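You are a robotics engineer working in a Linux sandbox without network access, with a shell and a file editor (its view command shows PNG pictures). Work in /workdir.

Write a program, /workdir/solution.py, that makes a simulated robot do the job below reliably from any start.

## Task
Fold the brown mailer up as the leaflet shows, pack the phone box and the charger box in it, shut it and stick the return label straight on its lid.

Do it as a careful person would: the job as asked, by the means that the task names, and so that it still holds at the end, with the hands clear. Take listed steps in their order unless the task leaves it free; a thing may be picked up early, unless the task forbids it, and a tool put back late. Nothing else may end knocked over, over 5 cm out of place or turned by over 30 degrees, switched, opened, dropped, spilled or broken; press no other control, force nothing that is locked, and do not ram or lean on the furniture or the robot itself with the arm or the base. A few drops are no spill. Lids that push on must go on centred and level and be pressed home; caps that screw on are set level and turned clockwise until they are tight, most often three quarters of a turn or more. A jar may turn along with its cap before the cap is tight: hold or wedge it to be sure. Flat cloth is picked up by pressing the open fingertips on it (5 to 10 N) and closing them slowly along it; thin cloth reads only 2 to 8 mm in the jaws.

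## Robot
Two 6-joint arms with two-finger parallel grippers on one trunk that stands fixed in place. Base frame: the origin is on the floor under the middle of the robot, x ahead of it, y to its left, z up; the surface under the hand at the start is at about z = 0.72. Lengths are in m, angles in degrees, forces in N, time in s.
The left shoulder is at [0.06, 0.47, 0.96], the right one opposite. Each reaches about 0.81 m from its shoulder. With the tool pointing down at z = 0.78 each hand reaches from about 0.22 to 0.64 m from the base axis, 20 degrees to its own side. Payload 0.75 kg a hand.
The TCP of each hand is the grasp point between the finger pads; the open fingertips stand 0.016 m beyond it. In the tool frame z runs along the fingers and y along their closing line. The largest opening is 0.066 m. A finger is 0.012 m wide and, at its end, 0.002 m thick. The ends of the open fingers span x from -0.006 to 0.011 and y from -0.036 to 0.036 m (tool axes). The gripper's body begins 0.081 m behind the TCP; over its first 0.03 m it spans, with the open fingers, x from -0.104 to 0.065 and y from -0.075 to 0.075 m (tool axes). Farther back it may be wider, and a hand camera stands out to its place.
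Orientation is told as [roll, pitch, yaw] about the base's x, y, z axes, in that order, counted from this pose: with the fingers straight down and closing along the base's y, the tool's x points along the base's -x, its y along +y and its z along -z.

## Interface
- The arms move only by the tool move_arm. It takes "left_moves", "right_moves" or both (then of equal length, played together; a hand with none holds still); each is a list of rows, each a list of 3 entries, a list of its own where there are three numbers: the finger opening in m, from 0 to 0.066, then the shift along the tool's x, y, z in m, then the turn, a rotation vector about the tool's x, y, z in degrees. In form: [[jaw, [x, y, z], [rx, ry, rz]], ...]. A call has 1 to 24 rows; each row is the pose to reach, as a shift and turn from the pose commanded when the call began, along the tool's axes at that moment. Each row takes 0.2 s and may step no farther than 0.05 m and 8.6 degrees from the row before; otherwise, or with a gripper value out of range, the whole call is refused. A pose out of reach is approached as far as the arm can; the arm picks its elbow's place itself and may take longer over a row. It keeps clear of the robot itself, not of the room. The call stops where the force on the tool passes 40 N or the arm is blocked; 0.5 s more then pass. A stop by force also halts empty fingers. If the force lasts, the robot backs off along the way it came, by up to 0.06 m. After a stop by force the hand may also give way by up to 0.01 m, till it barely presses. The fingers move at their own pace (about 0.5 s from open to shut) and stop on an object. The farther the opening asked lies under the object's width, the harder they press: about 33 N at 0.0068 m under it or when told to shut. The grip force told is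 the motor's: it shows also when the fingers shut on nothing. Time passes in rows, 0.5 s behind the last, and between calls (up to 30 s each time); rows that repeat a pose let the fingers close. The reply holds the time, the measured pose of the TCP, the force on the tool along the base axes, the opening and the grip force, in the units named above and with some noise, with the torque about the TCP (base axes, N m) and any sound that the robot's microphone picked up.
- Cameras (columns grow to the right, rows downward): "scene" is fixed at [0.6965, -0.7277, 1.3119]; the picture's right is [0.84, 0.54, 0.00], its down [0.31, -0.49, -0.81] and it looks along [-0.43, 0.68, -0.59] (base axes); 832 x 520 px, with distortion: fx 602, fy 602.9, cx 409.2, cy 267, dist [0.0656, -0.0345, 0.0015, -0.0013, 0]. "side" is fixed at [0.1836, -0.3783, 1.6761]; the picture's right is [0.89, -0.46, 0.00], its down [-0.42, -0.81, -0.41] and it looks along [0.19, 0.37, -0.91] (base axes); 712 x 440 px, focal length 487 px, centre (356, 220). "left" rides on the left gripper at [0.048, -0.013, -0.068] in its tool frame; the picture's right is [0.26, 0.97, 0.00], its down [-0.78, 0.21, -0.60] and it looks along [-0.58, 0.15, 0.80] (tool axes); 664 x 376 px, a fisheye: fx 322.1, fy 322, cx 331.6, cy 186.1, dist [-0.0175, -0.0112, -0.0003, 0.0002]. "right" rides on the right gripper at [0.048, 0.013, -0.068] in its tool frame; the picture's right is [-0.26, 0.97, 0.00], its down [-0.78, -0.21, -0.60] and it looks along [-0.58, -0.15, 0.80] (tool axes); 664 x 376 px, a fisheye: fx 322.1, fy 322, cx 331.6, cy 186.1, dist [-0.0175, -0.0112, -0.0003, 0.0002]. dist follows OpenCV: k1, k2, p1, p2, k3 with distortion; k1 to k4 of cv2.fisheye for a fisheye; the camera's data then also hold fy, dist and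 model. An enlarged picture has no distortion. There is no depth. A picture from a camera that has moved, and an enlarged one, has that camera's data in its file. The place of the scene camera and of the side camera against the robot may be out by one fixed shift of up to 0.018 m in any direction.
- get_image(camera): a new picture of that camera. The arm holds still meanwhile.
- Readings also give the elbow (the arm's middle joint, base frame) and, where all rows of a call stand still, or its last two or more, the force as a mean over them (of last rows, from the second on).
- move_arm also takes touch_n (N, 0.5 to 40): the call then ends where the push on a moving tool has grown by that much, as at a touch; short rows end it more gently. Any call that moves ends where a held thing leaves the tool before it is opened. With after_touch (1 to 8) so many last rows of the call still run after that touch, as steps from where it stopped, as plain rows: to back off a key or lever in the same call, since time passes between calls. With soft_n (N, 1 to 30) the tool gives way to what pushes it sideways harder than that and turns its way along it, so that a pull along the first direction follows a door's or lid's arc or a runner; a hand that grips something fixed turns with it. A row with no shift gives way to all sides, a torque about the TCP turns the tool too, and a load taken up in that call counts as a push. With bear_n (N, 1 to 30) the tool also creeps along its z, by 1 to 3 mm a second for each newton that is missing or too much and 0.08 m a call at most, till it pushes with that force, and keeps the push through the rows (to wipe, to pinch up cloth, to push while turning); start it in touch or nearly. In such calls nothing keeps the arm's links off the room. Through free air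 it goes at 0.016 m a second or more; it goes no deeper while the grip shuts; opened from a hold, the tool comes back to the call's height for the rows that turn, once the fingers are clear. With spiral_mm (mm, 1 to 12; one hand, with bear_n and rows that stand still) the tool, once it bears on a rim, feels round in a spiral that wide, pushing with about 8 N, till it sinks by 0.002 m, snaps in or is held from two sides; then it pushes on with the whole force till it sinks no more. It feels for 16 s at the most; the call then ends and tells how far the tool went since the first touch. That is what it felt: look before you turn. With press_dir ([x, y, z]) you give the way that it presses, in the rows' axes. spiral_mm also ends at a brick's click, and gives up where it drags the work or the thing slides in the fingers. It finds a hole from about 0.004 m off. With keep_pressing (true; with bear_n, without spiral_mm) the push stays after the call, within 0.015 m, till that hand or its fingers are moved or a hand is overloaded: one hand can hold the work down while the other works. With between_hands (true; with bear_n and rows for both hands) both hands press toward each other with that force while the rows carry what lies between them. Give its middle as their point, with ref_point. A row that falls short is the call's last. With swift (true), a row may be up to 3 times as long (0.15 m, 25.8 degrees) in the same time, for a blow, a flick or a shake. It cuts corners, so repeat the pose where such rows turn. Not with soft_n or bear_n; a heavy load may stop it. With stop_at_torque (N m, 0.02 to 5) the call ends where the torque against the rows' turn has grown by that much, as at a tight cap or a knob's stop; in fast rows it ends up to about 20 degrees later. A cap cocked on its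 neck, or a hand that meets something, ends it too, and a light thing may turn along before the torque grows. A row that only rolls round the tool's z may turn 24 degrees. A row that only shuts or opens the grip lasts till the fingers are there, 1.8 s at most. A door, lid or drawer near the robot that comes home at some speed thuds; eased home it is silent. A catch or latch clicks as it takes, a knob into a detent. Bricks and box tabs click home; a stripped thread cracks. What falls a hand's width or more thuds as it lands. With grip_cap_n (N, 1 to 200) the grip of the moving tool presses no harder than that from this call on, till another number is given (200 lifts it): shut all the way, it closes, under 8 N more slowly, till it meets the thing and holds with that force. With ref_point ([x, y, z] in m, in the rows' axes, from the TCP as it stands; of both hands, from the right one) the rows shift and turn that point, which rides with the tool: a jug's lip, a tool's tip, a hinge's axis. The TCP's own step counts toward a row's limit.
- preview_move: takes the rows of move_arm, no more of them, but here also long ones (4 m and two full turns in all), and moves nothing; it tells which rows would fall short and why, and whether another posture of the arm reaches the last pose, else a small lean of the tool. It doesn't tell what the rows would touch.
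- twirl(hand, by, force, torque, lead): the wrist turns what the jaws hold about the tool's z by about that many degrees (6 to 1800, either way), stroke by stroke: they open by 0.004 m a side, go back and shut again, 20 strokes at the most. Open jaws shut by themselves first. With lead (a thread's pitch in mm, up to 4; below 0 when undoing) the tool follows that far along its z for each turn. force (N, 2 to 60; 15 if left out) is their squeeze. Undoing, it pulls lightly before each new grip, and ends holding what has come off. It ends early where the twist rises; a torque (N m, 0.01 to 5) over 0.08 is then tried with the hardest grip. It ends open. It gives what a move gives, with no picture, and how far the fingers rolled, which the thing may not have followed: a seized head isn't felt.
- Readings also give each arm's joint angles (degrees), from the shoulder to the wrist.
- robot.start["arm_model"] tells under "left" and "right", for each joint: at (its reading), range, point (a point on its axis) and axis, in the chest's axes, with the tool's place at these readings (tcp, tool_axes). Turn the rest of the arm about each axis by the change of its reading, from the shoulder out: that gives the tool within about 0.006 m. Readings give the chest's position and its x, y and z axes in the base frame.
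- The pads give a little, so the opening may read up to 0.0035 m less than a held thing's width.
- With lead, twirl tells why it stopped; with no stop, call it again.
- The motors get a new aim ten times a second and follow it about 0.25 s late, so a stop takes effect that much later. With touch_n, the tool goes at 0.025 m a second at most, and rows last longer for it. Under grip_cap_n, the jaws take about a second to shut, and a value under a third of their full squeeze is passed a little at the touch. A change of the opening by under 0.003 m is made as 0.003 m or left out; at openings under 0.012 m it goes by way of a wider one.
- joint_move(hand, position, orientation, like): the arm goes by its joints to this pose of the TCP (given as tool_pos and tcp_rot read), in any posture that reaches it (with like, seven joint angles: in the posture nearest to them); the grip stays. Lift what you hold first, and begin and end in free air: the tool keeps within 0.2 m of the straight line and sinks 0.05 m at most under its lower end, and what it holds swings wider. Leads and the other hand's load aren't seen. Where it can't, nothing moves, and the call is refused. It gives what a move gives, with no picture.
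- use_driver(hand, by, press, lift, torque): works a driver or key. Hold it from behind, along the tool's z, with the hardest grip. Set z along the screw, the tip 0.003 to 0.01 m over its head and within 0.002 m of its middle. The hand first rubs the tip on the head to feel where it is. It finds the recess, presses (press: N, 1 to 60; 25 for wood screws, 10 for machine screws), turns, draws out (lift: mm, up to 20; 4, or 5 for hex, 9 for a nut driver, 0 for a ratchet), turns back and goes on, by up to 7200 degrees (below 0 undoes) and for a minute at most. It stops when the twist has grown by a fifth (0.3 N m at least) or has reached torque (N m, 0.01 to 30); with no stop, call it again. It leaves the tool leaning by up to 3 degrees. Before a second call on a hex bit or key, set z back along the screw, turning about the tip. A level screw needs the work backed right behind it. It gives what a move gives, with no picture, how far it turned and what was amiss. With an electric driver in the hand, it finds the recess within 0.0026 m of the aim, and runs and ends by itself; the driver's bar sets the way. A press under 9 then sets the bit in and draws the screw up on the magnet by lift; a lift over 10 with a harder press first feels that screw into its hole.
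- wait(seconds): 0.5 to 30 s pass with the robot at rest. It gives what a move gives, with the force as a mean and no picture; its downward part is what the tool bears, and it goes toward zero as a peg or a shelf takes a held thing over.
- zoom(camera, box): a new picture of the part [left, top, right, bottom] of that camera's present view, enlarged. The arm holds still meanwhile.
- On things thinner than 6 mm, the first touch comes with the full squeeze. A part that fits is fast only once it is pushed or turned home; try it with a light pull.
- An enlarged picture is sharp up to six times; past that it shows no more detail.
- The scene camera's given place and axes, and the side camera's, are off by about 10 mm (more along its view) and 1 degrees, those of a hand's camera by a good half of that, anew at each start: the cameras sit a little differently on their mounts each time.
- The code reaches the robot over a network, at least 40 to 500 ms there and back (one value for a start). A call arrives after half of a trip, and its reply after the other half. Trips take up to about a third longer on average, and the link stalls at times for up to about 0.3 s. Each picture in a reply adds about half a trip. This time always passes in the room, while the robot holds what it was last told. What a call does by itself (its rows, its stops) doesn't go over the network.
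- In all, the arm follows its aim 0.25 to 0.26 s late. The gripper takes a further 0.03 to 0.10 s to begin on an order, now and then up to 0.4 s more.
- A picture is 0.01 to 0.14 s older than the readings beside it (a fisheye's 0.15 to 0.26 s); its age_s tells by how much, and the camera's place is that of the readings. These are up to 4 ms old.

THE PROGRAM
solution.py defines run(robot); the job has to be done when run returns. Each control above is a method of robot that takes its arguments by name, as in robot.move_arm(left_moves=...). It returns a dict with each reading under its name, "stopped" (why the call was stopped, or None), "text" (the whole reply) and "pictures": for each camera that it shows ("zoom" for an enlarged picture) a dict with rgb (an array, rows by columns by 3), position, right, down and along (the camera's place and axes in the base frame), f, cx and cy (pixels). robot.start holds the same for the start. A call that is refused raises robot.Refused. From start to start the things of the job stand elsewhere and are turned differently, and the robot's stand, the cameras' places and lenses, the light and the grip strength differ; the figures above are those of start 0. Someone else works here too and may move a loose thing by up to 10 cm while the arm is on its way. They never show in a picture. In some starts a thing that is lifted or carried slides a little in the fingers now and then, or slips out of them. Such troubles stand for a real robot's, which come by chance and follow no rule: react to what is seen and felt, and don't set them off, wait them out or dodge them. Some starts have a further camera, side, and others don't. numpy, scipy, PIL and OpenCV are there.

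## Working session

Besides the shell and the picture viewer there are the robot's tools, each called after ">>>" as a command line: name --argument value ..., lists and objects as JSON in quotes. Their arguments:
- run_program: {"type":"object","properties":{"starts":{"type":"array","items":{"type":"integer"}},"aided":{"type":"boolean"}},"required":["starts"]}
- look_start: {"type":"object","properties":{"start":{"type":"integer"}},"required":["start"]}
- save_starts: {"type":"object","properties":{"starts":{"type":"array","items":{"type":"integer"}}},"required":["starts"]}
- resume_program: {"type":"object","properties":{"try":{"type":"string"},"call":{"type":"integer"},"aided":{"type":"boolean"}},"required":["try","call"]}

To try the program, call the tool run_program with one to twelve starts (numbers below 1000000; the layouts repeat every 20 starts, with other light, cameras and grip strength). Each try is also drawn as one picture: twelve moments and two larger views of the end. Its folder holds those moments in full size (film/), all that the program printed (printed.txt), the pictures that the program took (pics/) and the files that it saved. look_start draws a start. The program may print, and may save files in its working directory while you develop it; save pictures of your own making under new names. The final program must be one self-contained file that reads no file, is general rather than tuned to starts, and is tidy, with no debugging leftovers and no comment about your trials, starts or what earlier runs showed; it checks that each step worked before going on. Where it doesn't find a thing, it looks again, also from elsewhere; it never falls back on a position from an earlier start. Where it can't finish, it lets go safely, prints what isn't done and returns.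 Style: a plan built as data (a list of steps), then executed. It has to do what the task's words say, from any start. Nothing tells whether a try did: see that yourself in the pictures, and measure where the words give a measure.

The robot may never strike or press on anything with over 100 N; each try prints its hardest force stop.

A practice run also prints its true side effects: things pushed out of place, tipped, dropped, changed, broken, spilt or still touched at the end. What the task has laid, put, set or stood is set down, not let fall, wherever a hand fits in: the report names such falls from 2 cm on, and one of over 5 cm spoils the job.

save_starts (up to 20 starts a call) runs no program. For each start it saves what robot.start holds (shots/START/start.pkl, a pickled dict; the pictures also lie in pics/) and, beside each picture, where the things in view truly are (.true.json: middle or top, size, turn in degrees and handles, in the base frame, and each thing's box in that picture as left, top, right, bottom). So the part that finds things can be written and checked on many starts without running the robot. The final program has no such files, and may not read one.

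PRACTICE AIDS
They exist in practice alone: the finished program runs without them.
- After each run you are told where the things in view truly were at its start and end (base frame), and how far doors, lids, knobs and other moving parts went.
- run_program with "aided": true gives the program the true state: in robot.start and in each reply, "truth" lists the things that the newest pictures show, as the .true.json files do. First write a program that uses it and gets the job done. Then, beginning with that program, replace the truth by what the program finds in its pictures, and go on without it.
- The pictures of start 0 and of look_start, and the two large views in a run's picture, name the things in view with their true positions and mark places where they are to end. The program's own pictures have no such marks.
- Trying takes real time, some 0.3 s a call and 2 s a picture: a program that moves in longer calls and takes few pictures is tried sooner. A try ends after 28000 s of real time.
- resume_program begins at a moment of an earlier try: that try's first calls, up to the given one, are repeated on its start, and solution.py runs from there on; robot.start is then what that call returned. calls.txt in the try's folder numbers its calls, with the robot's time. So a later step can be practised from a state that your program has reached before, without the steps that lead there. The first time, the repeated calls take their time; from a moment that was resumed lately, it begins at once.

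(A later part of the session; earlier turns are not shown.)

```bash
cd /workdir; ls; ls dev; wc -l dev/*.py; cat dev/base.py
```

```text
__pycache__
dev
geo.py
pics
poses.json
rect.py
runs
shots
solution.py
start0
tab.py
top.py
a1.py
a2.py
a3.py
a4.py
a5.py
a6.py
a7.py
base.py
cal6.pkl
calib.py
chk.py
dry.py
e1.py
e2.py
e3.py
e4.py
e5.py
e6.py
e7.py
exp.py
lay.py
mk.sh
ml.py
model.py
outl.py
paths.py
steps.py
util.py
   14 dev/a1.py
   23 dev/a2.py
    7 dev/a3.py
    8 dev/a4.py
   19 dev/a5.py
    8 dev/a6.py
    5 dev/a7.py
  190 dev/base.py
   54 dev/calib.py
   41 dev/chk.py
   60 dev/dry.py
   25 dev/e1.py
   20 dev/e2.py
   25 dev/e3.py
   31 dev/e4.py
   17 dev/e5.py
    7 dev/e6.py
   18 dev/e7.py
   42 dev/exp.py
   25 dev/lay.py
    7 dev/ml.py
   57 dev/model.py
   11 dev/outl.py
   41 dev/paths.py
   59 dev/steps.py
   16 dev/util.py
  830 total
import numpy as np, cv2, pickle, time
from scipy.optimize import least_squares
np.set_printoptions(precision=4,suppress=True,linewidth=160)
R0=np.diag([-1.,1,-1]); TABLE=0.72; SIDE={'left':1,'right':-1}; UP=np.array([0,0,1.])
norm=np.linalg.norm
def unit(v): v=np.asarray(v,float); return v/norm(v)
def rot(v): return cv2.Rodrigues(np.asarray(v,float))[0]
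def logr(R):
    w=np.array([R[2,1]-R[1,2],R[0,2]-R[2,0],R[1,0]-R[0,1]])/2; s=norm(w); c=(np.trace(R)-1)/2
    if s<1e-6 and c<0: return cv2.Rodrigues(np.ascontiguousarray(R))[0].ravel()
    return w*(np.arctan2(s,c)/s if s>1e-9 else 1)
def rx(a): c,s=np.cos(a),np.sin(a); return np.array([[1,0,0],[0,c,-s],[0,s,c]])
def ry(a): c,s=np.cos(a),np.sin(a); return np.array([[c,0,s],[0,1,0],[-s,0,c]])
def rz(a): c,s=np.cos(a),np.sin(a); return np.array([[c,-s,0],[s,c,0],[0,0,1]])
rad=np.radians; deg=np.degrees
def pose(p,R=np.eye(3)):
    T=np.eye(4); T[:3,:3]=R; T[:3,3]=p; return T
def inv(T): return pose(-T[:3,:3].T@T[:3,3],T[:3,:3].T)
def app(T,P): return np.asarray(P)@T[:3,:3].T+T[:3,3]
def twist(x): return pose(x[:3],rot(x[3:6]))
def blend(A,B,t): return pose(A[:3,3]+t*(B[:3,3]-A[:3,3]),A[:3,:3]@rot(t*logr(A[:3,:3].T@B[:3,:3])))
def aim(az,tilt,roll=0):
    "tool leaning by tilt so that it points toward azimuth az; roll 0: tool -x toward az"
    return rz(rad(az))@ry(-rad(tilt))@R0@rz(rad(roll))
TIP=np.array([0.0025,0,0.016])
def at_tip(p,R,off=TIP): return pose(np.asarray(p)-R@off,R)
LIM=rad([[-175,175],[-104,70],[2,178],[-175,175],[-105,126],[-175,175]])
UPPER=np.array([0.0596,0,0.3]); FORE=0.3; HAND=0.1997
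def links(g,q):
    S=np.array([0.06,0.47*g,0.96]); R1=rz(-g*q[0]); R2=R1@ry(q[1]); E=S+R2@UPPER; R3=R2@ry(q[2]); W=E+R3[:,2]*FORE
    R4=R3@rz(-g*q[3]); R=R4@ry(q[4])@rz(-g*q[5])
    return pose(W+R[:,2]*HAND,R),np.array([S,S,E,W,W,W]),np.array([-g*UP,R1[:,1],R1[:,1],-g*R3[:,2],R4[:,1],-g*R[:,2]])
def fk(g,q): return links(g,q)[0]
def jac(g,q,p=None):
    T,P,A=links(g,q); return np.vstack([np.cross(A,(T[:3,3] if p is None else p)-P).T,A.T])
def gravity(g,q):
    T,P,A=links(g,q); pts=np.array([(P[1]+P[2])/2,(P[2]+P[4])/2,app(T,[0,0,-0.11])]); m=np.array([[1,1,1],[1,1,1],[0,1,1],[0,0,1],[0,0,1],[0,0,1]])*[0.8,0.9,0.9]
    return -9.81*(m*((pts[None,:,1]-P[:,1,None])*A[:,0,None]-(pts[None,:,0]-P[:,0,None])*A[:,1,None])).sum(1)
def ik(g,T,near):
    "joint angles nearest to `near`, and by how much the pose is out of range"
    d=T[:3,3]-T[:3,2]*HAND-[0.06,0.47*g,0.96]; a=np.arctan2(d[1],d[0]); r=np.hypot(d[0],d[1]); D=norm(d); U=norm(UPPER); b=np.arctan2(UPPER[0],UPPER[2])
    e=np.arccos(np.clip((D*D-U*U-FORE**2)/(2*U*FORE),-1,1))
    q2=np.arctan2(r,d[2])-np.arctan2(FORE*np.sin(e),U+FORE*np.cos(e))-b; q3=e+b
    M=(rz(a)@ry(q2+q3)).T@T[:3,:3]; best=None
    for s in(1,-1):
        q=np.array([-g*a,q2,q3,-g*np.arctan2(s*M[1,2],s*M[0,2]),s*np.arccos(np.clip(M[2,2],-1,1)),-g*np.arctan2(s*M[2,1],-s*M[2,0])])
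        for j in(3,5): q[j]+=2*np.pi*np.round((near[j]-q[j])/(2*np.pi))
        if best is None or norm(q-near)<norm(best-near): best=q
    return best,max(0,D-U-FORE+0.004)*10+np.maximum(0,np.maximum(LIM[:,0]-best,best-LIM[:,1])).sum()
def project(c,P,T=None):
    "pixels of base-frame points; T: camera pose (columns right, down, along)"
    if T is None: T=cam_pose(c)
    d=(np.asarray(P)-T[:3,3])@T[:3,:3]; k=c.get('dist')
    if c.get('model')=='fisheye':
        r=np.hypot(d[...,0],d[...,1])+1e-12; t=np.minimum(np.arctan2(r,d[...,2]),1.6); t2=t*t
        g=t*(1+t2*(k[0]+t2*(k[1]+t2*(k[2]+t2*k[3]))))/r; x=d[...,0]*g; y=d[...,1]*g
    else:
        z=np.maximum(d[...,2],1e-4); x=d[...,0]/z; y=d[...,1]/z
        if k is not None:
            r2=np.minimum(x*x+y*y,1.5); g=1+r2*(k[0]+r2*(k[1]+r2*k[4]))
            x,y=x*g+2*k[2]*x*y+k[3]*(r2+2*x*x),y*g+k[2]*(r2+2*y*y)+2*k[3]*x*y
    return np.stack([x*c['f']+c['cx'],y*c.get('fy',c['f'])+c['cy']],-1)
def cam_pose(c):
    u,_,v=np.linalg.svd(np.array([c['right'],c['down'],c['along']]).T); return pose(c['position'],u@v)
def read_pose(r,h):
    a=rad(r[h+'_tcp_rot']); return pose(r[h+'_tool_pos'],rz(a[2])@ry(a[1])@rx(a[0])@R0)
class Hand:
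    def __init__(s,name): s.name=name; s.g=SIDE[name]; s.cal=np.zeros(21); s.q=None; s.side=np.zeros(6); s.trim=np.zeros(6); s.push=np.zeros(3); s.at=TIP
    def fix(s,q,cal=None):
        "read pose -> true pose"
        p=s.cal if cal is None else cal; dq=p[6:12].copy(); dq[[1,2,4]]+=p[12:15]*gravity(s.g,q)[[1,2,4]]
        S=pose([0.06,0.47*s.g,0.96]); return S@twist(p[15:21])@inv(S)@fk(s.g,q+dq)@inv(fk(s.g,q))
    @property
    def T(s): return s.fix(s.q)@s.read
    def load(s):
        "force on the tool point that the give of the joints tells, and the torque about it"
        e=s.q+0-ik(s.g,s.cmd,s.q)[0]-sag(s.g,s.q)+DEAD*s.side
        w=np.linalg.solve(jac(s.g,s.q,app(s.read,s.at)).T,e*STIFF); return w
    def to_read(s,T,near):
        q,_=ik(s.g,T,near)
        for _ in range(2): Tr=inv(s.fix(q))@T; q,bad=ik(s.g,Tr,q)
        return Tr,q,bad
class Bot:
    def __init__(s,robot):
        s.r=robot; s.log=[]; s.mlog=[]; s.h={n:Hand(n) for n in SIDE}; s.truth={}; s.now={}
        r=robot.start if 'left_tool_pos' in robot.start else robot.wait(seconds=0.5)
        s.take(r)
        for n,h in s.h.items():
            h.cmd=fk(h.g,h.q-sag(h.g,h.q)); h.qc=h.q.copy(); h.goal=h.T; h.jaw=0.066 if h.width>0.06 else h.width if h.grip<5 else 0
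            if r['time']==0: h.cmd[:3,:3]=R0
    def take(s,r,tag=''):
        if 'left_tool_pos' in r:
            for n,h in s.h.items():
                h.read=read_pose(r,n); h.F=np.array(r.get(n+'_mean force',r[n+'_contact_force'])); h.width=r[n+'_gripper_width']; h.grip=r[n+'_grasp_force']
                h.q=rad(np.array(r[n+'_joint angles'])[[0,1,3,4,5,6]])
            s.last=r
        s.now={t['name'].replace('brown mailer ',''):t for t in r.get('truth',[])}; s.truth.update(s.now)
        return r
    def move(s,left=None,right=None,step=0.03,turn=7,hold=0,**kw):
        "left/right: true pose, or list of pose | (pose,jaw)"
        ways={}
        for n,w in(('left',left),('right',right)):
            if w is None: continue
            if not isinstance(w,list): w=[w]
            h=s.h[n]; out=[(h.goal,h.jaw,h.push)]
            for x in w:
                x=(x if isinstance(x,tuple) else(x,))+(None,None)
                out.append(tuple(o if v is None else np.asarray(v,float) for o,v in zip(out[-1],x)))
            ways[n]=out
        m=max(len(w) for w in ways.values()); rows={n:[] for n in ways}
        for w in ways.values(): w+= [w[-1]]*(m-len(w))
        for i in range(1,m):
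            k=1
            for w in ways.values():
                A,B=w[i-1][0],w[i][0]
                k=max(k,norm(B[:3,3]-A[:3,3])/step,deg(norm(logr(A[:3,:3].T@B[:3,:3])))/turn,norm(w[i][2]-w[i-1][2])/4)
            k=int(np.ceil(k-1e-6))
            for n,w in ways.items():
                for t in np.arange(1,k+1)/k: rows[n].append((blend(w[i-1][0],w[i][0],t),)+tuple(w[i-1][j]+t*(w[i][j]-w[i-1][j]) for j in(1,2)))
        for n in rows:
            h=s.h[n]; q=h.qc; out=[]
            for T,j,f in rows[n]+[rows[n][-1]]*hold:
                Tr,q1,bad=h.to_read(T,q)
                if bad>0: raise ValueError(f'out of range {n} {bad:.3f} {deg(q1).round()}')
                out.append((servo(h,q,q1,f),j,T,q1,f)); q=q1
            rows[n]=out
        i=0
        while i<len(next(iter(rows.values()))):
            prev={n:rows[n][i-1][0] if i else s.h[n].cmd for n in rows}
            if any(norm(prev[n][:3,3]-rows[n][i][0][:3,3])>0.049 or norm(logr(prev[n][:3,:3].T@rows[n][i][0][:3,:3]))>rad(8.4) for n in rows):
                for n in rows: rows[n].insert(i,(blend(prev[n],rows[n][i][0],0.5),)+rows[n][i][1:])
            else: i+=1
        N=i
        for a in range(0,N,24):
            arg={}; before={n:s.h[n].q for n in rows}
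            for n in rows:
                Ci=inv(s.h[n].cmd); arg[n+'_moves']=[[float(np.clip(j,0,0.066)),(Ci@T)[:3,3].tolist(),deg(logr((Ci@T)[:3,:3])).tolist()] for T,j,*_ in rows[n][a:a+24]]
            r=s.take(s.r.move_arm(**arg,**kw))
            for n in rows:
                h=s.h[n]; h.cmd,h.jaw,h.goal,h.qc,h.push=rows[n][a:a+24][-1]
                s.mlog.append(dict(n=n,path=[x[3] for x in rows[n][a:a+24]],cmd=h.cmd,q=h.q,read=h.read,q0=before[n],F=h.F,M=r[n+'_wrist_torque'],hold=hold,stopped=r['stopped'],t=r['time']))
            odd=[l for l in r['text'].split('\n') if not l.startswith(('left_','right_','time','chest','stops so')) and 'joints allow' not in l]
            if odd: print('  !',r['time'],odd)
            if r['stopped'] or 'bear_n' in kw or any('short' in l for l in odd):
                for n in rows: h=s.h[n]; h.cmd=h.read.copy(); h.goal=h.T; h.qc=h.q; h.push=np.zeros(3)
                if r['stopped']: return r
        return r
    def settle(s,*names,tol=0.0012,tries=3):
        for _ in range(tries):
            todo={}
            for n in names:
                h=s.h[n]
                if norm(app(h.T,TIP)-app(h.goal,TIP))<tol: continue
                e=h.qc-ik(h.g,h.read,h.q)[0]; big=np.abs(e)>rad(0.06); same=np.sign(e)*h.side>0.5
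                h.trim=h.trim+np.clip(e*np.where(same,0.9,0.4),-0.015,0.015)*big; h.side=np.where(big,np.sign(e),h.side); todo[n]=h.goal
            if not todo: return
            s.move(**todo,hold=1)
    def jmove(s,**goal):
        "move in joint space; goal: pose or (pose,jaw)"
        ways={}
        for n,x in goal.items():
            h=s.h[n]; T,j=x if isinstance(x,tuple) else(x,h.jaw); near=h.qc.copy(); near[3:]=[0,1.,0]
            q=best_q(h,T,h.qc[4]<0); ways[n]=(h.qc,q,h.jaw,j)
        k=int(max(max(np.abs(w[1]-w[0]).max()/rad(5),2) for w in ways.values()))
        path={n:[(s.h[n].fix(q)@fk(s.h[n].g,q),w[2]+t*(w[3]-w[2])) for t in np.arange(1,k+1)/k for q in[w[0]+t*(w[1]-w[0])]] for n,w in ways.items()}
        return s.move(**path,step=0.03,turn=6.5,hold=1)
    def swing(s,n,T,flip):
        "joint move to T with the wrist bent the usual way or the other"
        h=s.h[n]; q=best_q(h,T,flip); C=fk(h.g,q-sag(h.g,q)); M=C[:3,:3]@R0
        r=s.take(s.r.joint_move(hand=n,position=C[:3,3].tolist(),orientation=deg([np.arctan2(M[2,1],M[2,2]),-np.arcsin(M[2,0]),np.arctan2(M[1,0],M[0,0])]).tolist(),like=np.insert(deg(q),2,0).tolist()))
        print('swing',r['time'],deg(q).round(),deg(h.q).round(),r['stopped'])
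        h.cmd,h.qc,h.goal=C,q,T; h.trim=np.zeros(6)
    def pic(s,cam,box=None,tag=''):
        r=s.take(s.r.get_image(camera=cam) if box is None else s.r.zoom(camera=cam,box=[int(x) for x in box]))
        c=next(iter(r['pictures'].values()))
        s.log.append(dict(cam=cam,tag=tag,c=c,truth=r.get('truth'),**{n:dict(T=h.T,read=h.read,q=h.q,F=h.F,width=h.width,cmd=h.cmd.copy(),cal=h.cal) for n,h in s.h.items()}))
        return c
    def save(s): pickle.dump(s.log,open('log.pkl','wb')); pickle.dump(s.mlog,open('mlog.pkl','wb'))
DEAD=rad([0.25,0.67,0.45,0.15,0.12,0.3])
def sag(g,q): return rad([0,0.14,0.14,0,0.1,0])*gravity(g,q)
STIFF=np.array([60,245,220,12,37,12.])
def servo(h,q0,q1,push):
    h.side=np.clip(h.side+(q1-q0)/rad(0.15),-1,1)
    give=jac(h.g,q1,app(fk(h.g,q1),h.at))[:3].T@push/STIFF if push.any() else 0
    return fk(h.g,q1-sag(h.g,q1)+DEAD*h.side+h.trim+give)
def best_q(h,T,flip=False):
    q=h.to_read(T,np.array([0.9,0.5,1.5,0,1.,0]))[1]
    if(q[4]<0)!=flip: q[3:]=[q[3]-np.pi*np.sign(q[3]),-q[4],q[5]-np.pi*np.sign(q[5])]
    return q
def low_tip(R,jaw): return TIP+[0,-np.sign(R[2,1])*(jaw/2+0.001),0]
```

```bash
cd /workdir/dev; cat model.py exp.py paths.py steps.py
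```

```text
CARD=0.0028
def _mirror(p): return p+[(x,-y) for x,y in p[::-1]]
def _panels():
    ear=[(59.6,94.9),(112.9,94.9),(111,121.9),(97.1,146.5),(63.7,146.5),(59.6,142.7)]
    P={'base':(None,None,None,[(56.5,-98.2),(56.5,98.2),(-56.5,98.2),(-56.5,-98.2)]),
       'front':('base',(-56.5,0),(0,1),_mirror([(-104.2,1),(-105.5,5.5),(-109.2,9.3),(-114.7,11.2),(-114.7,94.9),(-56.5,94.9)])),
       'back':('base',(56.5,0),(0,-1),_mirror([(56.5,94.9),(115.3,94.9)])),
       'lid':('back',(115.3,0),(0,-1),_mirror([(115.3,87.2),(225.1,87.2)])),
       'tuck':('lid',(225.1,0),(0,-1),_mirror([(225.1,82.5),(255.5,82.5),(264.2,80.9),(271.3,76),(276.1,69.1),(277.9,61)]))}
    for s,g in(('L',1),('R',-1)):
        f=lambda p:[(x,g*y) for x,y in p]
        P['front_ear'+s]=('front',(0,g*94.9),(g,0),f([(-x,y) for x,y in ear]))
        P['back_ear'+s]=('back',(0,g*94.9),(g,0),f(ear))
        P['wing'+s]=('lid',(0,g*87.2),(g,0),f([(117.8,87.2),(218.6,87.2),(200.7,136.7),(164.2,136.7),(153,130.4),(138.5,120.4),(128.1,110.5),(122,102.3),(118.6,94.6)]))
        P['outer'+s]=('base',(0,g*98.2),(g,0),f([(56.5,98.2),(57.8,104),(57.8,157.3),(-57.8,157.3),(-57.8,104),(-56.5,98.2)]))
        P['top'+s]=('outer'+s,(0,g*157.3),(g,0),f([(53.6,157.3),(53.4,164.1),(-53.4,164.1),(-53.6,157.3)]))
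        tab=[(53.4,164.1),(50.5,220.2),(41,220.2),(38.2,222.9),(20.7,222.9),(18.2,220.2)]
        P['inner'+s]=('top'+s,(0,g*164.1),(g,0),f(tab+[(-x,y) for x,y in tab[::-1]]))
    return P
PANELS=_panels()
SLOTS=[np.array([(a*17.6,g*89.2),(a*41.4,g*89.2),(a*41.4,g*93.7),(a*17.6,g*93.7)])/1e3 for a in(1,-1) for g in(1,-1)]
def frames(B,ang):
    "pose of each panel (flat coordinates, z=0 in the card's middle) for box pose B"
    F={}
    for n,(par,pv,ax,_) in PANELS.items():
        if par is None: F[n]=B@pose([0,0,CARD/2]); continue
        R=rot(np.r_[ax,0]*np.radians(ang.get(n,0.))); p=np.r_[pv,0]/1e3; F[n]=F[par]@pose(p-R@p,R)
    return F
def flat_edges(step=0.004):
    polys=[np.float32(p[3])/1e3 for p in PANELS.values()]; out=[]
    ins=lambda q:any(cv2.pointPolygonTest(p,(float(q[0]),float(q[1])),False)>=0 for p in polys) and not any(cv2.pointPolygonTest(np.float32(p),(float(q[0]),float(q[1])),False)>0 for p in SLOTS)
    for p in polys+SLOTS:
        for a,b in zip(p,np.roll(p,-1,0)):
            L=np.linalg.norm(b-a); k=int(round(L/step)); t=(b-a)/L
            for i in range(k):
                q=a+(b-a)*(i+.5)/k
                for n in(np.array([t[1],-t[0]]),np.array([-t[1],t[0]])):
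                    if ins(q-n*0.001) and not ins(q+n*0.001) and not ins(q+n*0.0035): out.append(np.r_[q,CARD,n,0])
    return np.array(out)
FLAT=flat_edges()
def sample(im,uv): return cv2.remap(im,uv[...,0].astype(np.float32),uv[...,1].astype(np.float32),cv2.INTER_LINEAR,borderMode=cv2.BORDER_REPLICATE)
def fit_flat(c,B,T0,sig=(0.02,0.1),radii=(40,25,15,8,5,3,3)):
    "camera pose from the flat blank's outline"
    im=c['rgb'].astype(np.float32); br=cv2.GaussianBlur(im[...,0]-im[...,2],(0,0),0.8); gr=cv2.GaussianBlur(im.mean(2),(0,0),1.); H,W=br.shape
    P=app(B,FLAT[:,:3]); N=FLAT[:,3:]@B[:3,:3].T; x=np.zeros(6)
    for rr in radii:
        T=T0@twist(x); u=project(c,P,T); t=project(c,P+np.cross(N,[0,0,1])*1e-3,T)-u; n=np.c_[t[:,1],-t[:,0]]; n/=np.linalg.norm(n,axis=1)[:,None]
        n*=np.sign(((project(c,P+N*1e-3,T)-u)*n).sum(1))[:,None]
        s=np.arange(-rr-1,rr+1.01,0.5); pr=sample(br,u[:,None]+s[None,:,None]*n[:,None]); g=pr[:,:-2]-pr[:,2:]
        k=np.clip(np.argmax(g*(1-0.3*np.abs(s[1:-1])/rr),1),1,g.shape[1]-2); i=np.arange(len(k))
        d=s[1:-1][k]+0.25*np.clip((g[i,k+1]-g[i,k-1])/np.maximum(2*g[i,k]-g[i,k+1]-g[i,k-1],1e-3),-1,1); e=u+d[:,None]*n
        gi=sample(gr,e[:,None]-3*n[:,None])[:,0]; go=sample(gr,e[:,None]+np.array([2,3,4,6.])[None,:,None]*n[:,None]).max(1)
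        ok=(g[i,k]>5)&(go>0.55*gi)&(e[:,0]>4)&(e[:,0]<W-5)&(e[:,1]>4)&(e[:,1]<H-5)&(sample(br,e[:,None]-3*n[:,None])[:,0]>20)
        if ok.sum()<10: return None,0,0
        f=lambda x:np.r_[((project(c,P[ok],T0@twist(x))-e[ok])*n[ok]).sum(1),x[:3]/sig[0],x[3:]/sig[1]]
        x=least_squares(f,x,loss='cauchy',f_scale=max(0.5,rr/5),max_nfev=10,x_scale=[.01]*3+[.05]*3).x
    r=f(x)[:-6]; return T0@twist(x),int((abs(r)<1).sum()),float(np.median(abs(r)))
def restore(robot,path):
    b=Bot(robot); d=pickle.load(open(path,'rb'))
    for n,h in b.h.items(): h.cal=d['cal'][n]; h.goal=h.T
    return b,d['B']
def ang(b,*names): return {n:b.truth[n]['now'] for n in(names or b.now) if 'now' in b.truth.get(n,{}) and(names or abs(b.truth[n]['now'])>1)}
def zoomat(b,p,r,tag='',cam='scene'):
    sc=b.cams[cam]; u=project(sc,p); k=r*sc['f']/norm(p-sc['position']); H,W=sc['rgb'].shape[:2]
    return b.pic(cam,[max(0,u[0]-k*1.6),max(0,u[1]-k),min(W,u[0]+k*1.6),min(H,u[1]+k)],tag)
def tipmm(b,n,B,off=TIP): return (app(inv(B),app(b.h[n].T,off))*1e3).round(1)
def guard(f):
    def run(robot):
        st={}
        try: f(robot,st)
        except Exception as e:
            import traceback; print(traceback.format_exc()[-700:])
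        if 'b' in st: st['b'].save()
    return run
import json
def true_B(b):
    T=b.now; c0=CENT
    A={SHORT[k]:v['now'] for k,v in b.truth.items() if k in SHORT and 'now' in v}; F=frames(np.eye(4),A)
    ks=[k for k in T if k in SHORT and abs(T[k]['centre'][2]-0.7215)<0.002]
    P=np.array([[0,0]]+[app(F[SHORT[k]],np.r_[c0[SHORT[k]],0]/1e3)[:2] for k in ks]); Q=np.array([b.truth['brown mailer']['centre'][:2]]+[T[k]['centre'][:2] for k in ks])
    f=lambda x:np.r_[(P@rz(x[2])[:2,:2].T+x[:2]-Q).ravel(),0.05*(x[2]-rad(b.truth['brown mailer']['yaw']+90))]
    x=least_squares(f,[0,0,0]).x; return pose([x[0],x[1],TABLE],rz(x[2]))
SHORT={'front wall':'front','back wall':'back','lid':'lid','tuck flap':'tuck'}
CENT={'front':(-85.6,0),'back':(85.9,0),'lid':(170.2,0),'tuck':(251.5,0)}
for w,s,g in(('left','L',1),('right','R',-1)):
    for a,k,c in(('front ear','front_ear',(-84.5,119.5)),('back ear','back_ear',(84.5,119.5)),('lid wing','wing',(171.5,109)),('outer wall','outer',(0,127.7)),('wall top','top',(0,160.7)),('inner wall','inner',(0,192.7))):
        SHORT[w+' '+a]=k+s; CENT[k+s]=(c[0],c[1]*g)
def look(b,cam,tag='',quiet=False):
    b.pic(cam,tag=tag); A={SHORT[k]:v['now'] for k,v in b.now.items() if k in SHORT and abs(v.get('now',0))>1.5}
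    D=inv(b.B)@b.dB@true_B(b)
    if not quiet: print(tag,' '.join(f'{k}={v:.0f}' for k,v in A.items()),'| moved',(D[:2,3]*1e3).round(1),deg(logr(D[:3,:3])[2]).round(1))
def follow(b): b.B=b.dB@true_B(b)
def begin(robot,st,run):
    import glob; path=glob.glob(f'/workdir/runs/{run:03d}_*/cal.pkl')[0]
    b,B=restore(robot,path); b.B=B; st['b']=b; b.dB=pickle.load(open(path,'rb'))['dB']
    return b,Side(b,'left'),Side(b,'right')
def checkpoint(b):
    pickle.dump(dict(B=b.B,dB=b.dB,cal={n:h.cal for n,h in b.h.items()}),open('cal.pkl','wb')); b.r.wait(seconds=0.5)
def follow_now(b): b.pic('scene'); follow(b)
MIRROR=np.diag([1.,-1,1])
def lean(u=0,v=0,spin=0):
    "hand leaning toward +v by v, then toward +u by u; spin 0 closes along v, 180 too but with the camera toward +u"
    return ry(rad(u))@rx(-rad(v))@rz(rad(spin))@R0
def tool(a,c):
    "hand whose wrist lies along a and whose fingers close along c"
    z=-unit(a); y=unit(c-z*(z@c)); return np.c_[np.cross(y,z),y,z]
class W:
    "a waypoint in the mailer's frame, in mm, for the left hand: the tip of finger f (0: between them) at p"
    def __init__(s,p,R,jaw=0,f=0,cmd=None,push=None,**ang): s.p=np.array(p,float); s.R=R; s.jaw=jaw; s.f=f; s.cmd=jaw if cmd is None else cmd; s.push=push; s.ang=ang
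    def but(s,d=(0,0,0),back=0,**kw):
        w=W(s.p+d-back*s.R[:,2],s.R,s.jaw,s.f,s.cmd); w.__dict__.update(kw); return w
    def off(s,g=1): return TIP+[0,g*s.f*(s.jaw/2+1)/1e3,0]
    def pose(s,g=1): M=MIRROR if g<0 else np.eye(3); return at_tip(M@s.p/1e3,M@s.R@M,s.off(g))
def panel_frame(name,ang): F=frames(np.eye(4),ang)[name]; return F[:3,:3],lambda p:app(F,np.array(p)/1e3)*1e3
def ear_grip(wall,th,e,beta,jaw=3,cmd=0):
    "the hand on an ear that is bent by e on a wall at th, turned by beta toward the wall's top"
    ang={wall:th,wall+'_earL':e}; R,loc=panel_frame(wall+'_earL',ang); g=1 if wall=='back' else -1; a=np.array([g*np.sin(rad(beta)),np.cos(rad(beta)),0])
    return W(loc(np.array([g*86,120,-2.4])-6*a),R@tool(a,-UP),jaw,1,cmd,**ang)
WALL_TURN={'front':((0,42,0),(20,42,8),(45,36,28),(70,20,42),(90,0,47),(105,-7,47),(120,-13,47),(135,-17,47),(154,-20,47)),
           'back':((0,42,30),(20,38,30),(45,26,30),(70,12,30),(90,0,30),(105,-5,30),(120,-12,30),(135,-19,30),(154,-25,30))}
def wall_strokes(wall):
    turn=[ear_grip(wall,*k) for k in WALL_TURN[wall]]; R=ear_grip(wall,0,35,WALL_TURN[wall][0][2]).R; a=unit(-R[:,2]*[1,1,0]); p=turn[0].p*[1,1,0]+a*5
    return [W(p+a*38+[0,0,4.5],R,66,1),W(p+a*30+[0,0,2.5],R,66,1),W(p+[0,0,4],R,66,1)],turn
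def pinch_stroke(u,edge,top,spin=0,span=61):
    f=1 if spin else -1
    return [W((u,edge-span-1,2.8),lean(0,-a,spin),span-5*(a/50)**2,f) for a in(-2.4,0,3,7,12,18,24,30,36) if a<=top]
def ear_stroke(wall):
    "one finger sweeps the ear round and squeezes it to the wall, the other backs the wall"
    g,a=(1,(-0.24,0.79,0.56)) if wall=='back' else(-1,(0,0.7,0.7)); R=tool(a,np.array([1.,0,0]))
    keys={'back':((76,132,30,4,0),(50,130,28,16,20),(30,116,25,38,55),(23,96,22,46,90),(29,76,20,44,125),(40,67,19,32,148),(49,66,19,20,163)),
          'front':((74,130,28,4,0),(50,130,28,16,20),(30,116,26,34,55),(23,96,24,41,90),(29,76,22,35,125),(40,67,22,23,148),(49,65,22,12,163))}[wall]
    return [W((g*u,v,z),R,jaw,-g,**{wall+'_earL':e}) for u,v,z,jaw,e in keys]
def side_strokes():
    R=lean(8,45,180); u=-22
    lift=[W((u,232,4.5),R,50,-1),W((u,226,2.5),R,50,-1),W((u,206,4),R,50,-1)]
    lift+=[W((u,98+r*np.cos(rad(a)),r*np.sin(rad(a))),R,50,-1,outerL=o,topL=t,innerL=t) for a,r,o,t in((15,105,10,10),(35,103,28,12),(55,102,48,14),(75,100,66,16),(95,97,86,18),(112,92,90,30),(122,88,90,37))]
    roll=[W((u,v,z),lean(10,t,180),jaw,1,outerL=o,topL=k,innerL=k) for v,z,t,jaw,o,k in((178,88,42,60,46,14),(150,88,42,60,48,15),(120,92,42,60,65,18),(90,92,40,60,85,20),(65,80,36,60,90,33),(50,64,30,58,90,46),(52,48,22,54,90,55),(60,34,12,42,90,66),(72,24,4,28,90,78),(86,18,0,14,90,88))]
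    return lift,roll
HOLD_FLAT=W((10,15,2.8),lean(0,25)@rz(-np.pi/2),60)
HOLD=W((-5,35,3.2),lean(-8,22,180))
class Side:
    "one hand, driven by waypoints that are mirrored for the right hand"
    def __init__(s,b,name): s.b=b; s.n=name; s.h=b.h[name]; s.g=SIDE[name]; s.M=MIRROR if s.g<0 else np.eye(3); s.tag='L' if s.g>0 else 'R'
    def pose(s,w): return s.b.B@w.pose(s.g)
    def go(s,*way,**kw):
        s.h.at=way[-1].off(s.g); s.b.way=(s,way)
        r=s.b.move(**{s.n:[(s.pose(w),w.cmd/1e3,None if w.push is None else s.b.B[:3,:3]@s.M@np.asarray(w.push,float)) for w in way]},**kw)
        for w in way: s.b.ang.update({k.replace('L',s.tag):a for k,a in w.ang.items()})
        s.b.way=None; s.at=way[-1]; return r
    def tip(s,f=0): return (s.M@app(inv(s.b.B),app(s.h.T,TIP+[0,s.g*f*(s.h.width/2+0.001),0]))*1e3).round(1)
    def perch(s,R,jaw=60): return W((-25,185,135),R,jaw)
    def reach(s,w,*via,flip=False,settle=True):
        "from the perch beside the mailer to w, by way of via"
        b=s.b; T=s.pose(s.perch(w.R))
        if flip!=(s.h.qc[4]<0): b.swing(s.n,T,flip)
        else: b.jmove(**{s.n:(T,w.cmd/1e3)})
        s.go(*via,w,step=0.025,hold=1)
        if settle: b.settle(s.n)
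    def leave(s,*via):
        s.go(*via,s.perch(via[-1].R,via[-1].cmd),step=0.03); s.h.trim=np.zeros(6)
    def press(s,w,force,**kw):
        s.reach(w.but((0,0,7)),w.but((0,10,95)),**kw); s.go(w,w.but(push=(0,0,-force)),step=0.004,hold=1)
    def lift(s):
        w=s.at; s.go(w.but(push=(0,0,0)),w.but((0,0,12)),step=0.01); s.leave(w.but((0,10,95)))
def pinch(s,way):
    "the inner finger bears on the card while the outer one picks the flap's edge up"
    s.press(way[0].but(jaw=66,cmd=66),9)
    s.go(way[0].but(cmd=way[0].jaw-5),hold=3,grip_cap_n=7); print('pinch',s.h.width,s.h.grip,s.tip(way[0].f),s.tip(-way[0].f))
    d=s.h.width*1e3-way[0].jaw
    s.go(*[w.but(jaw=w.jaw+d,cmd=w.jaw+d-5) for w in way[1:]],turn=8,hold=1); print('  up',s.h.width,s.h.grip)
    w=s.at; s.go(w.but((0,0,2),push=(0,0,0)),hold=1)
    s.go(w.but((0,0,10),jaw=66,cmd=66),step=0.005); s.leave(w.but((0,15,90),jaw=66,cmd=66))
def raise_wall(s,o,wall):
    b=s.b; under,turn=wall_strokes(wall)
    pinch(s,pinch_stroke(85 if wall=='back' else -85,146.5,30)); b.ang[wall+'_ear'+s.tag]=14; look(b,s.n,'pinched'); follow(b)
    o.press(HOLD_FLAT,12)
    s.reach(under[0],under[0].but((0,0,60)),flip=wall=='back'); s.go(*under[1:],step=0.008)
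    s.go(turn[0].but(cmd=3),step=0.005); s.go(turn[0],hold=3,grip_cap_n=200); look(b,s.n,f'grip {s.tip(1)} {s.h.width}')
    k=1 if wall=='back' else 4
    if k>1: s.go(*turn[1:k],step=0.008,turn=5,hold=1); look(b,s.n,f'mid {s.tip(1)} {s.h.width}')
    o.lift()
    s.go(*turn[k:],step=0.008,turn=5,hold=2); look(b,s.n,f'top {s.tip(1)} {s.h.width}')
    s.go(*turn[-2:3:-1],step=0.008,turn=6); w=s.at.but(jaw=30,cmd=30,f=0); s.go(w,hold=2); s.leave(w.but(back=50)); b.ang[wall]=86
    look(b,s.n,wall); follow(b)
def fold_ears(s,o):
    b=s.b; o.press(HOLD,14)
    for wall in('back','front'):
        way=ear_stroke(wall); s.reach(way[0],way[0].but(back=60),flip=True); s.go(*way[1:],step=0.01,hold=1); look(b,s.n,f'{wall} ear {s.tip()}')
        s.go(*way[-2:1:-1],step=0.012); s.leave(s.at.but(back=70)); b.ang[wall+'_ear'+s.tag]=90; look(b,s.n,'rest')
    o.lift(); follow(b)
def fold_side(s,o):
    b=s.b; lift,roll=side_strokes()
    o.press(HOLD,14)
    s.reach(lift[0],lift[0].but((0,0,60)),flip=True); s.go(*lift[1:3],step=0.008); s.go(*lift[3:],step=0.015,hold=1); look(b,s.n,f'lifted {s.tip(-1)}')
    s.go(*lift[-2:5:-1],step=0.02); s.go(s.at.but(back=50),roll[0].but(back=10,ang=dict(outerL=46,topL=14,innerL=14)),roll[0],hold=1); look(b,s.n,'rest')
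    for w in roll[1:]: s.go(w,step=0.01,hold=1); look(b,s.n,f'{w.p} {s.tip(1)}')
    b.r.wait(seconds=0.5); s.go(s.at.but(cmd=0),hold=4); look(b,s.n,f'squeezed {s.h.width}')
    w=s.at.but(f=0,d=(0,8,0),jaw=36,cmd=36); s.go(w,hold=2); s.leave(w.but((0,0,70))); look(b,s.n,'done')
    o.lift(); follow(b)
```

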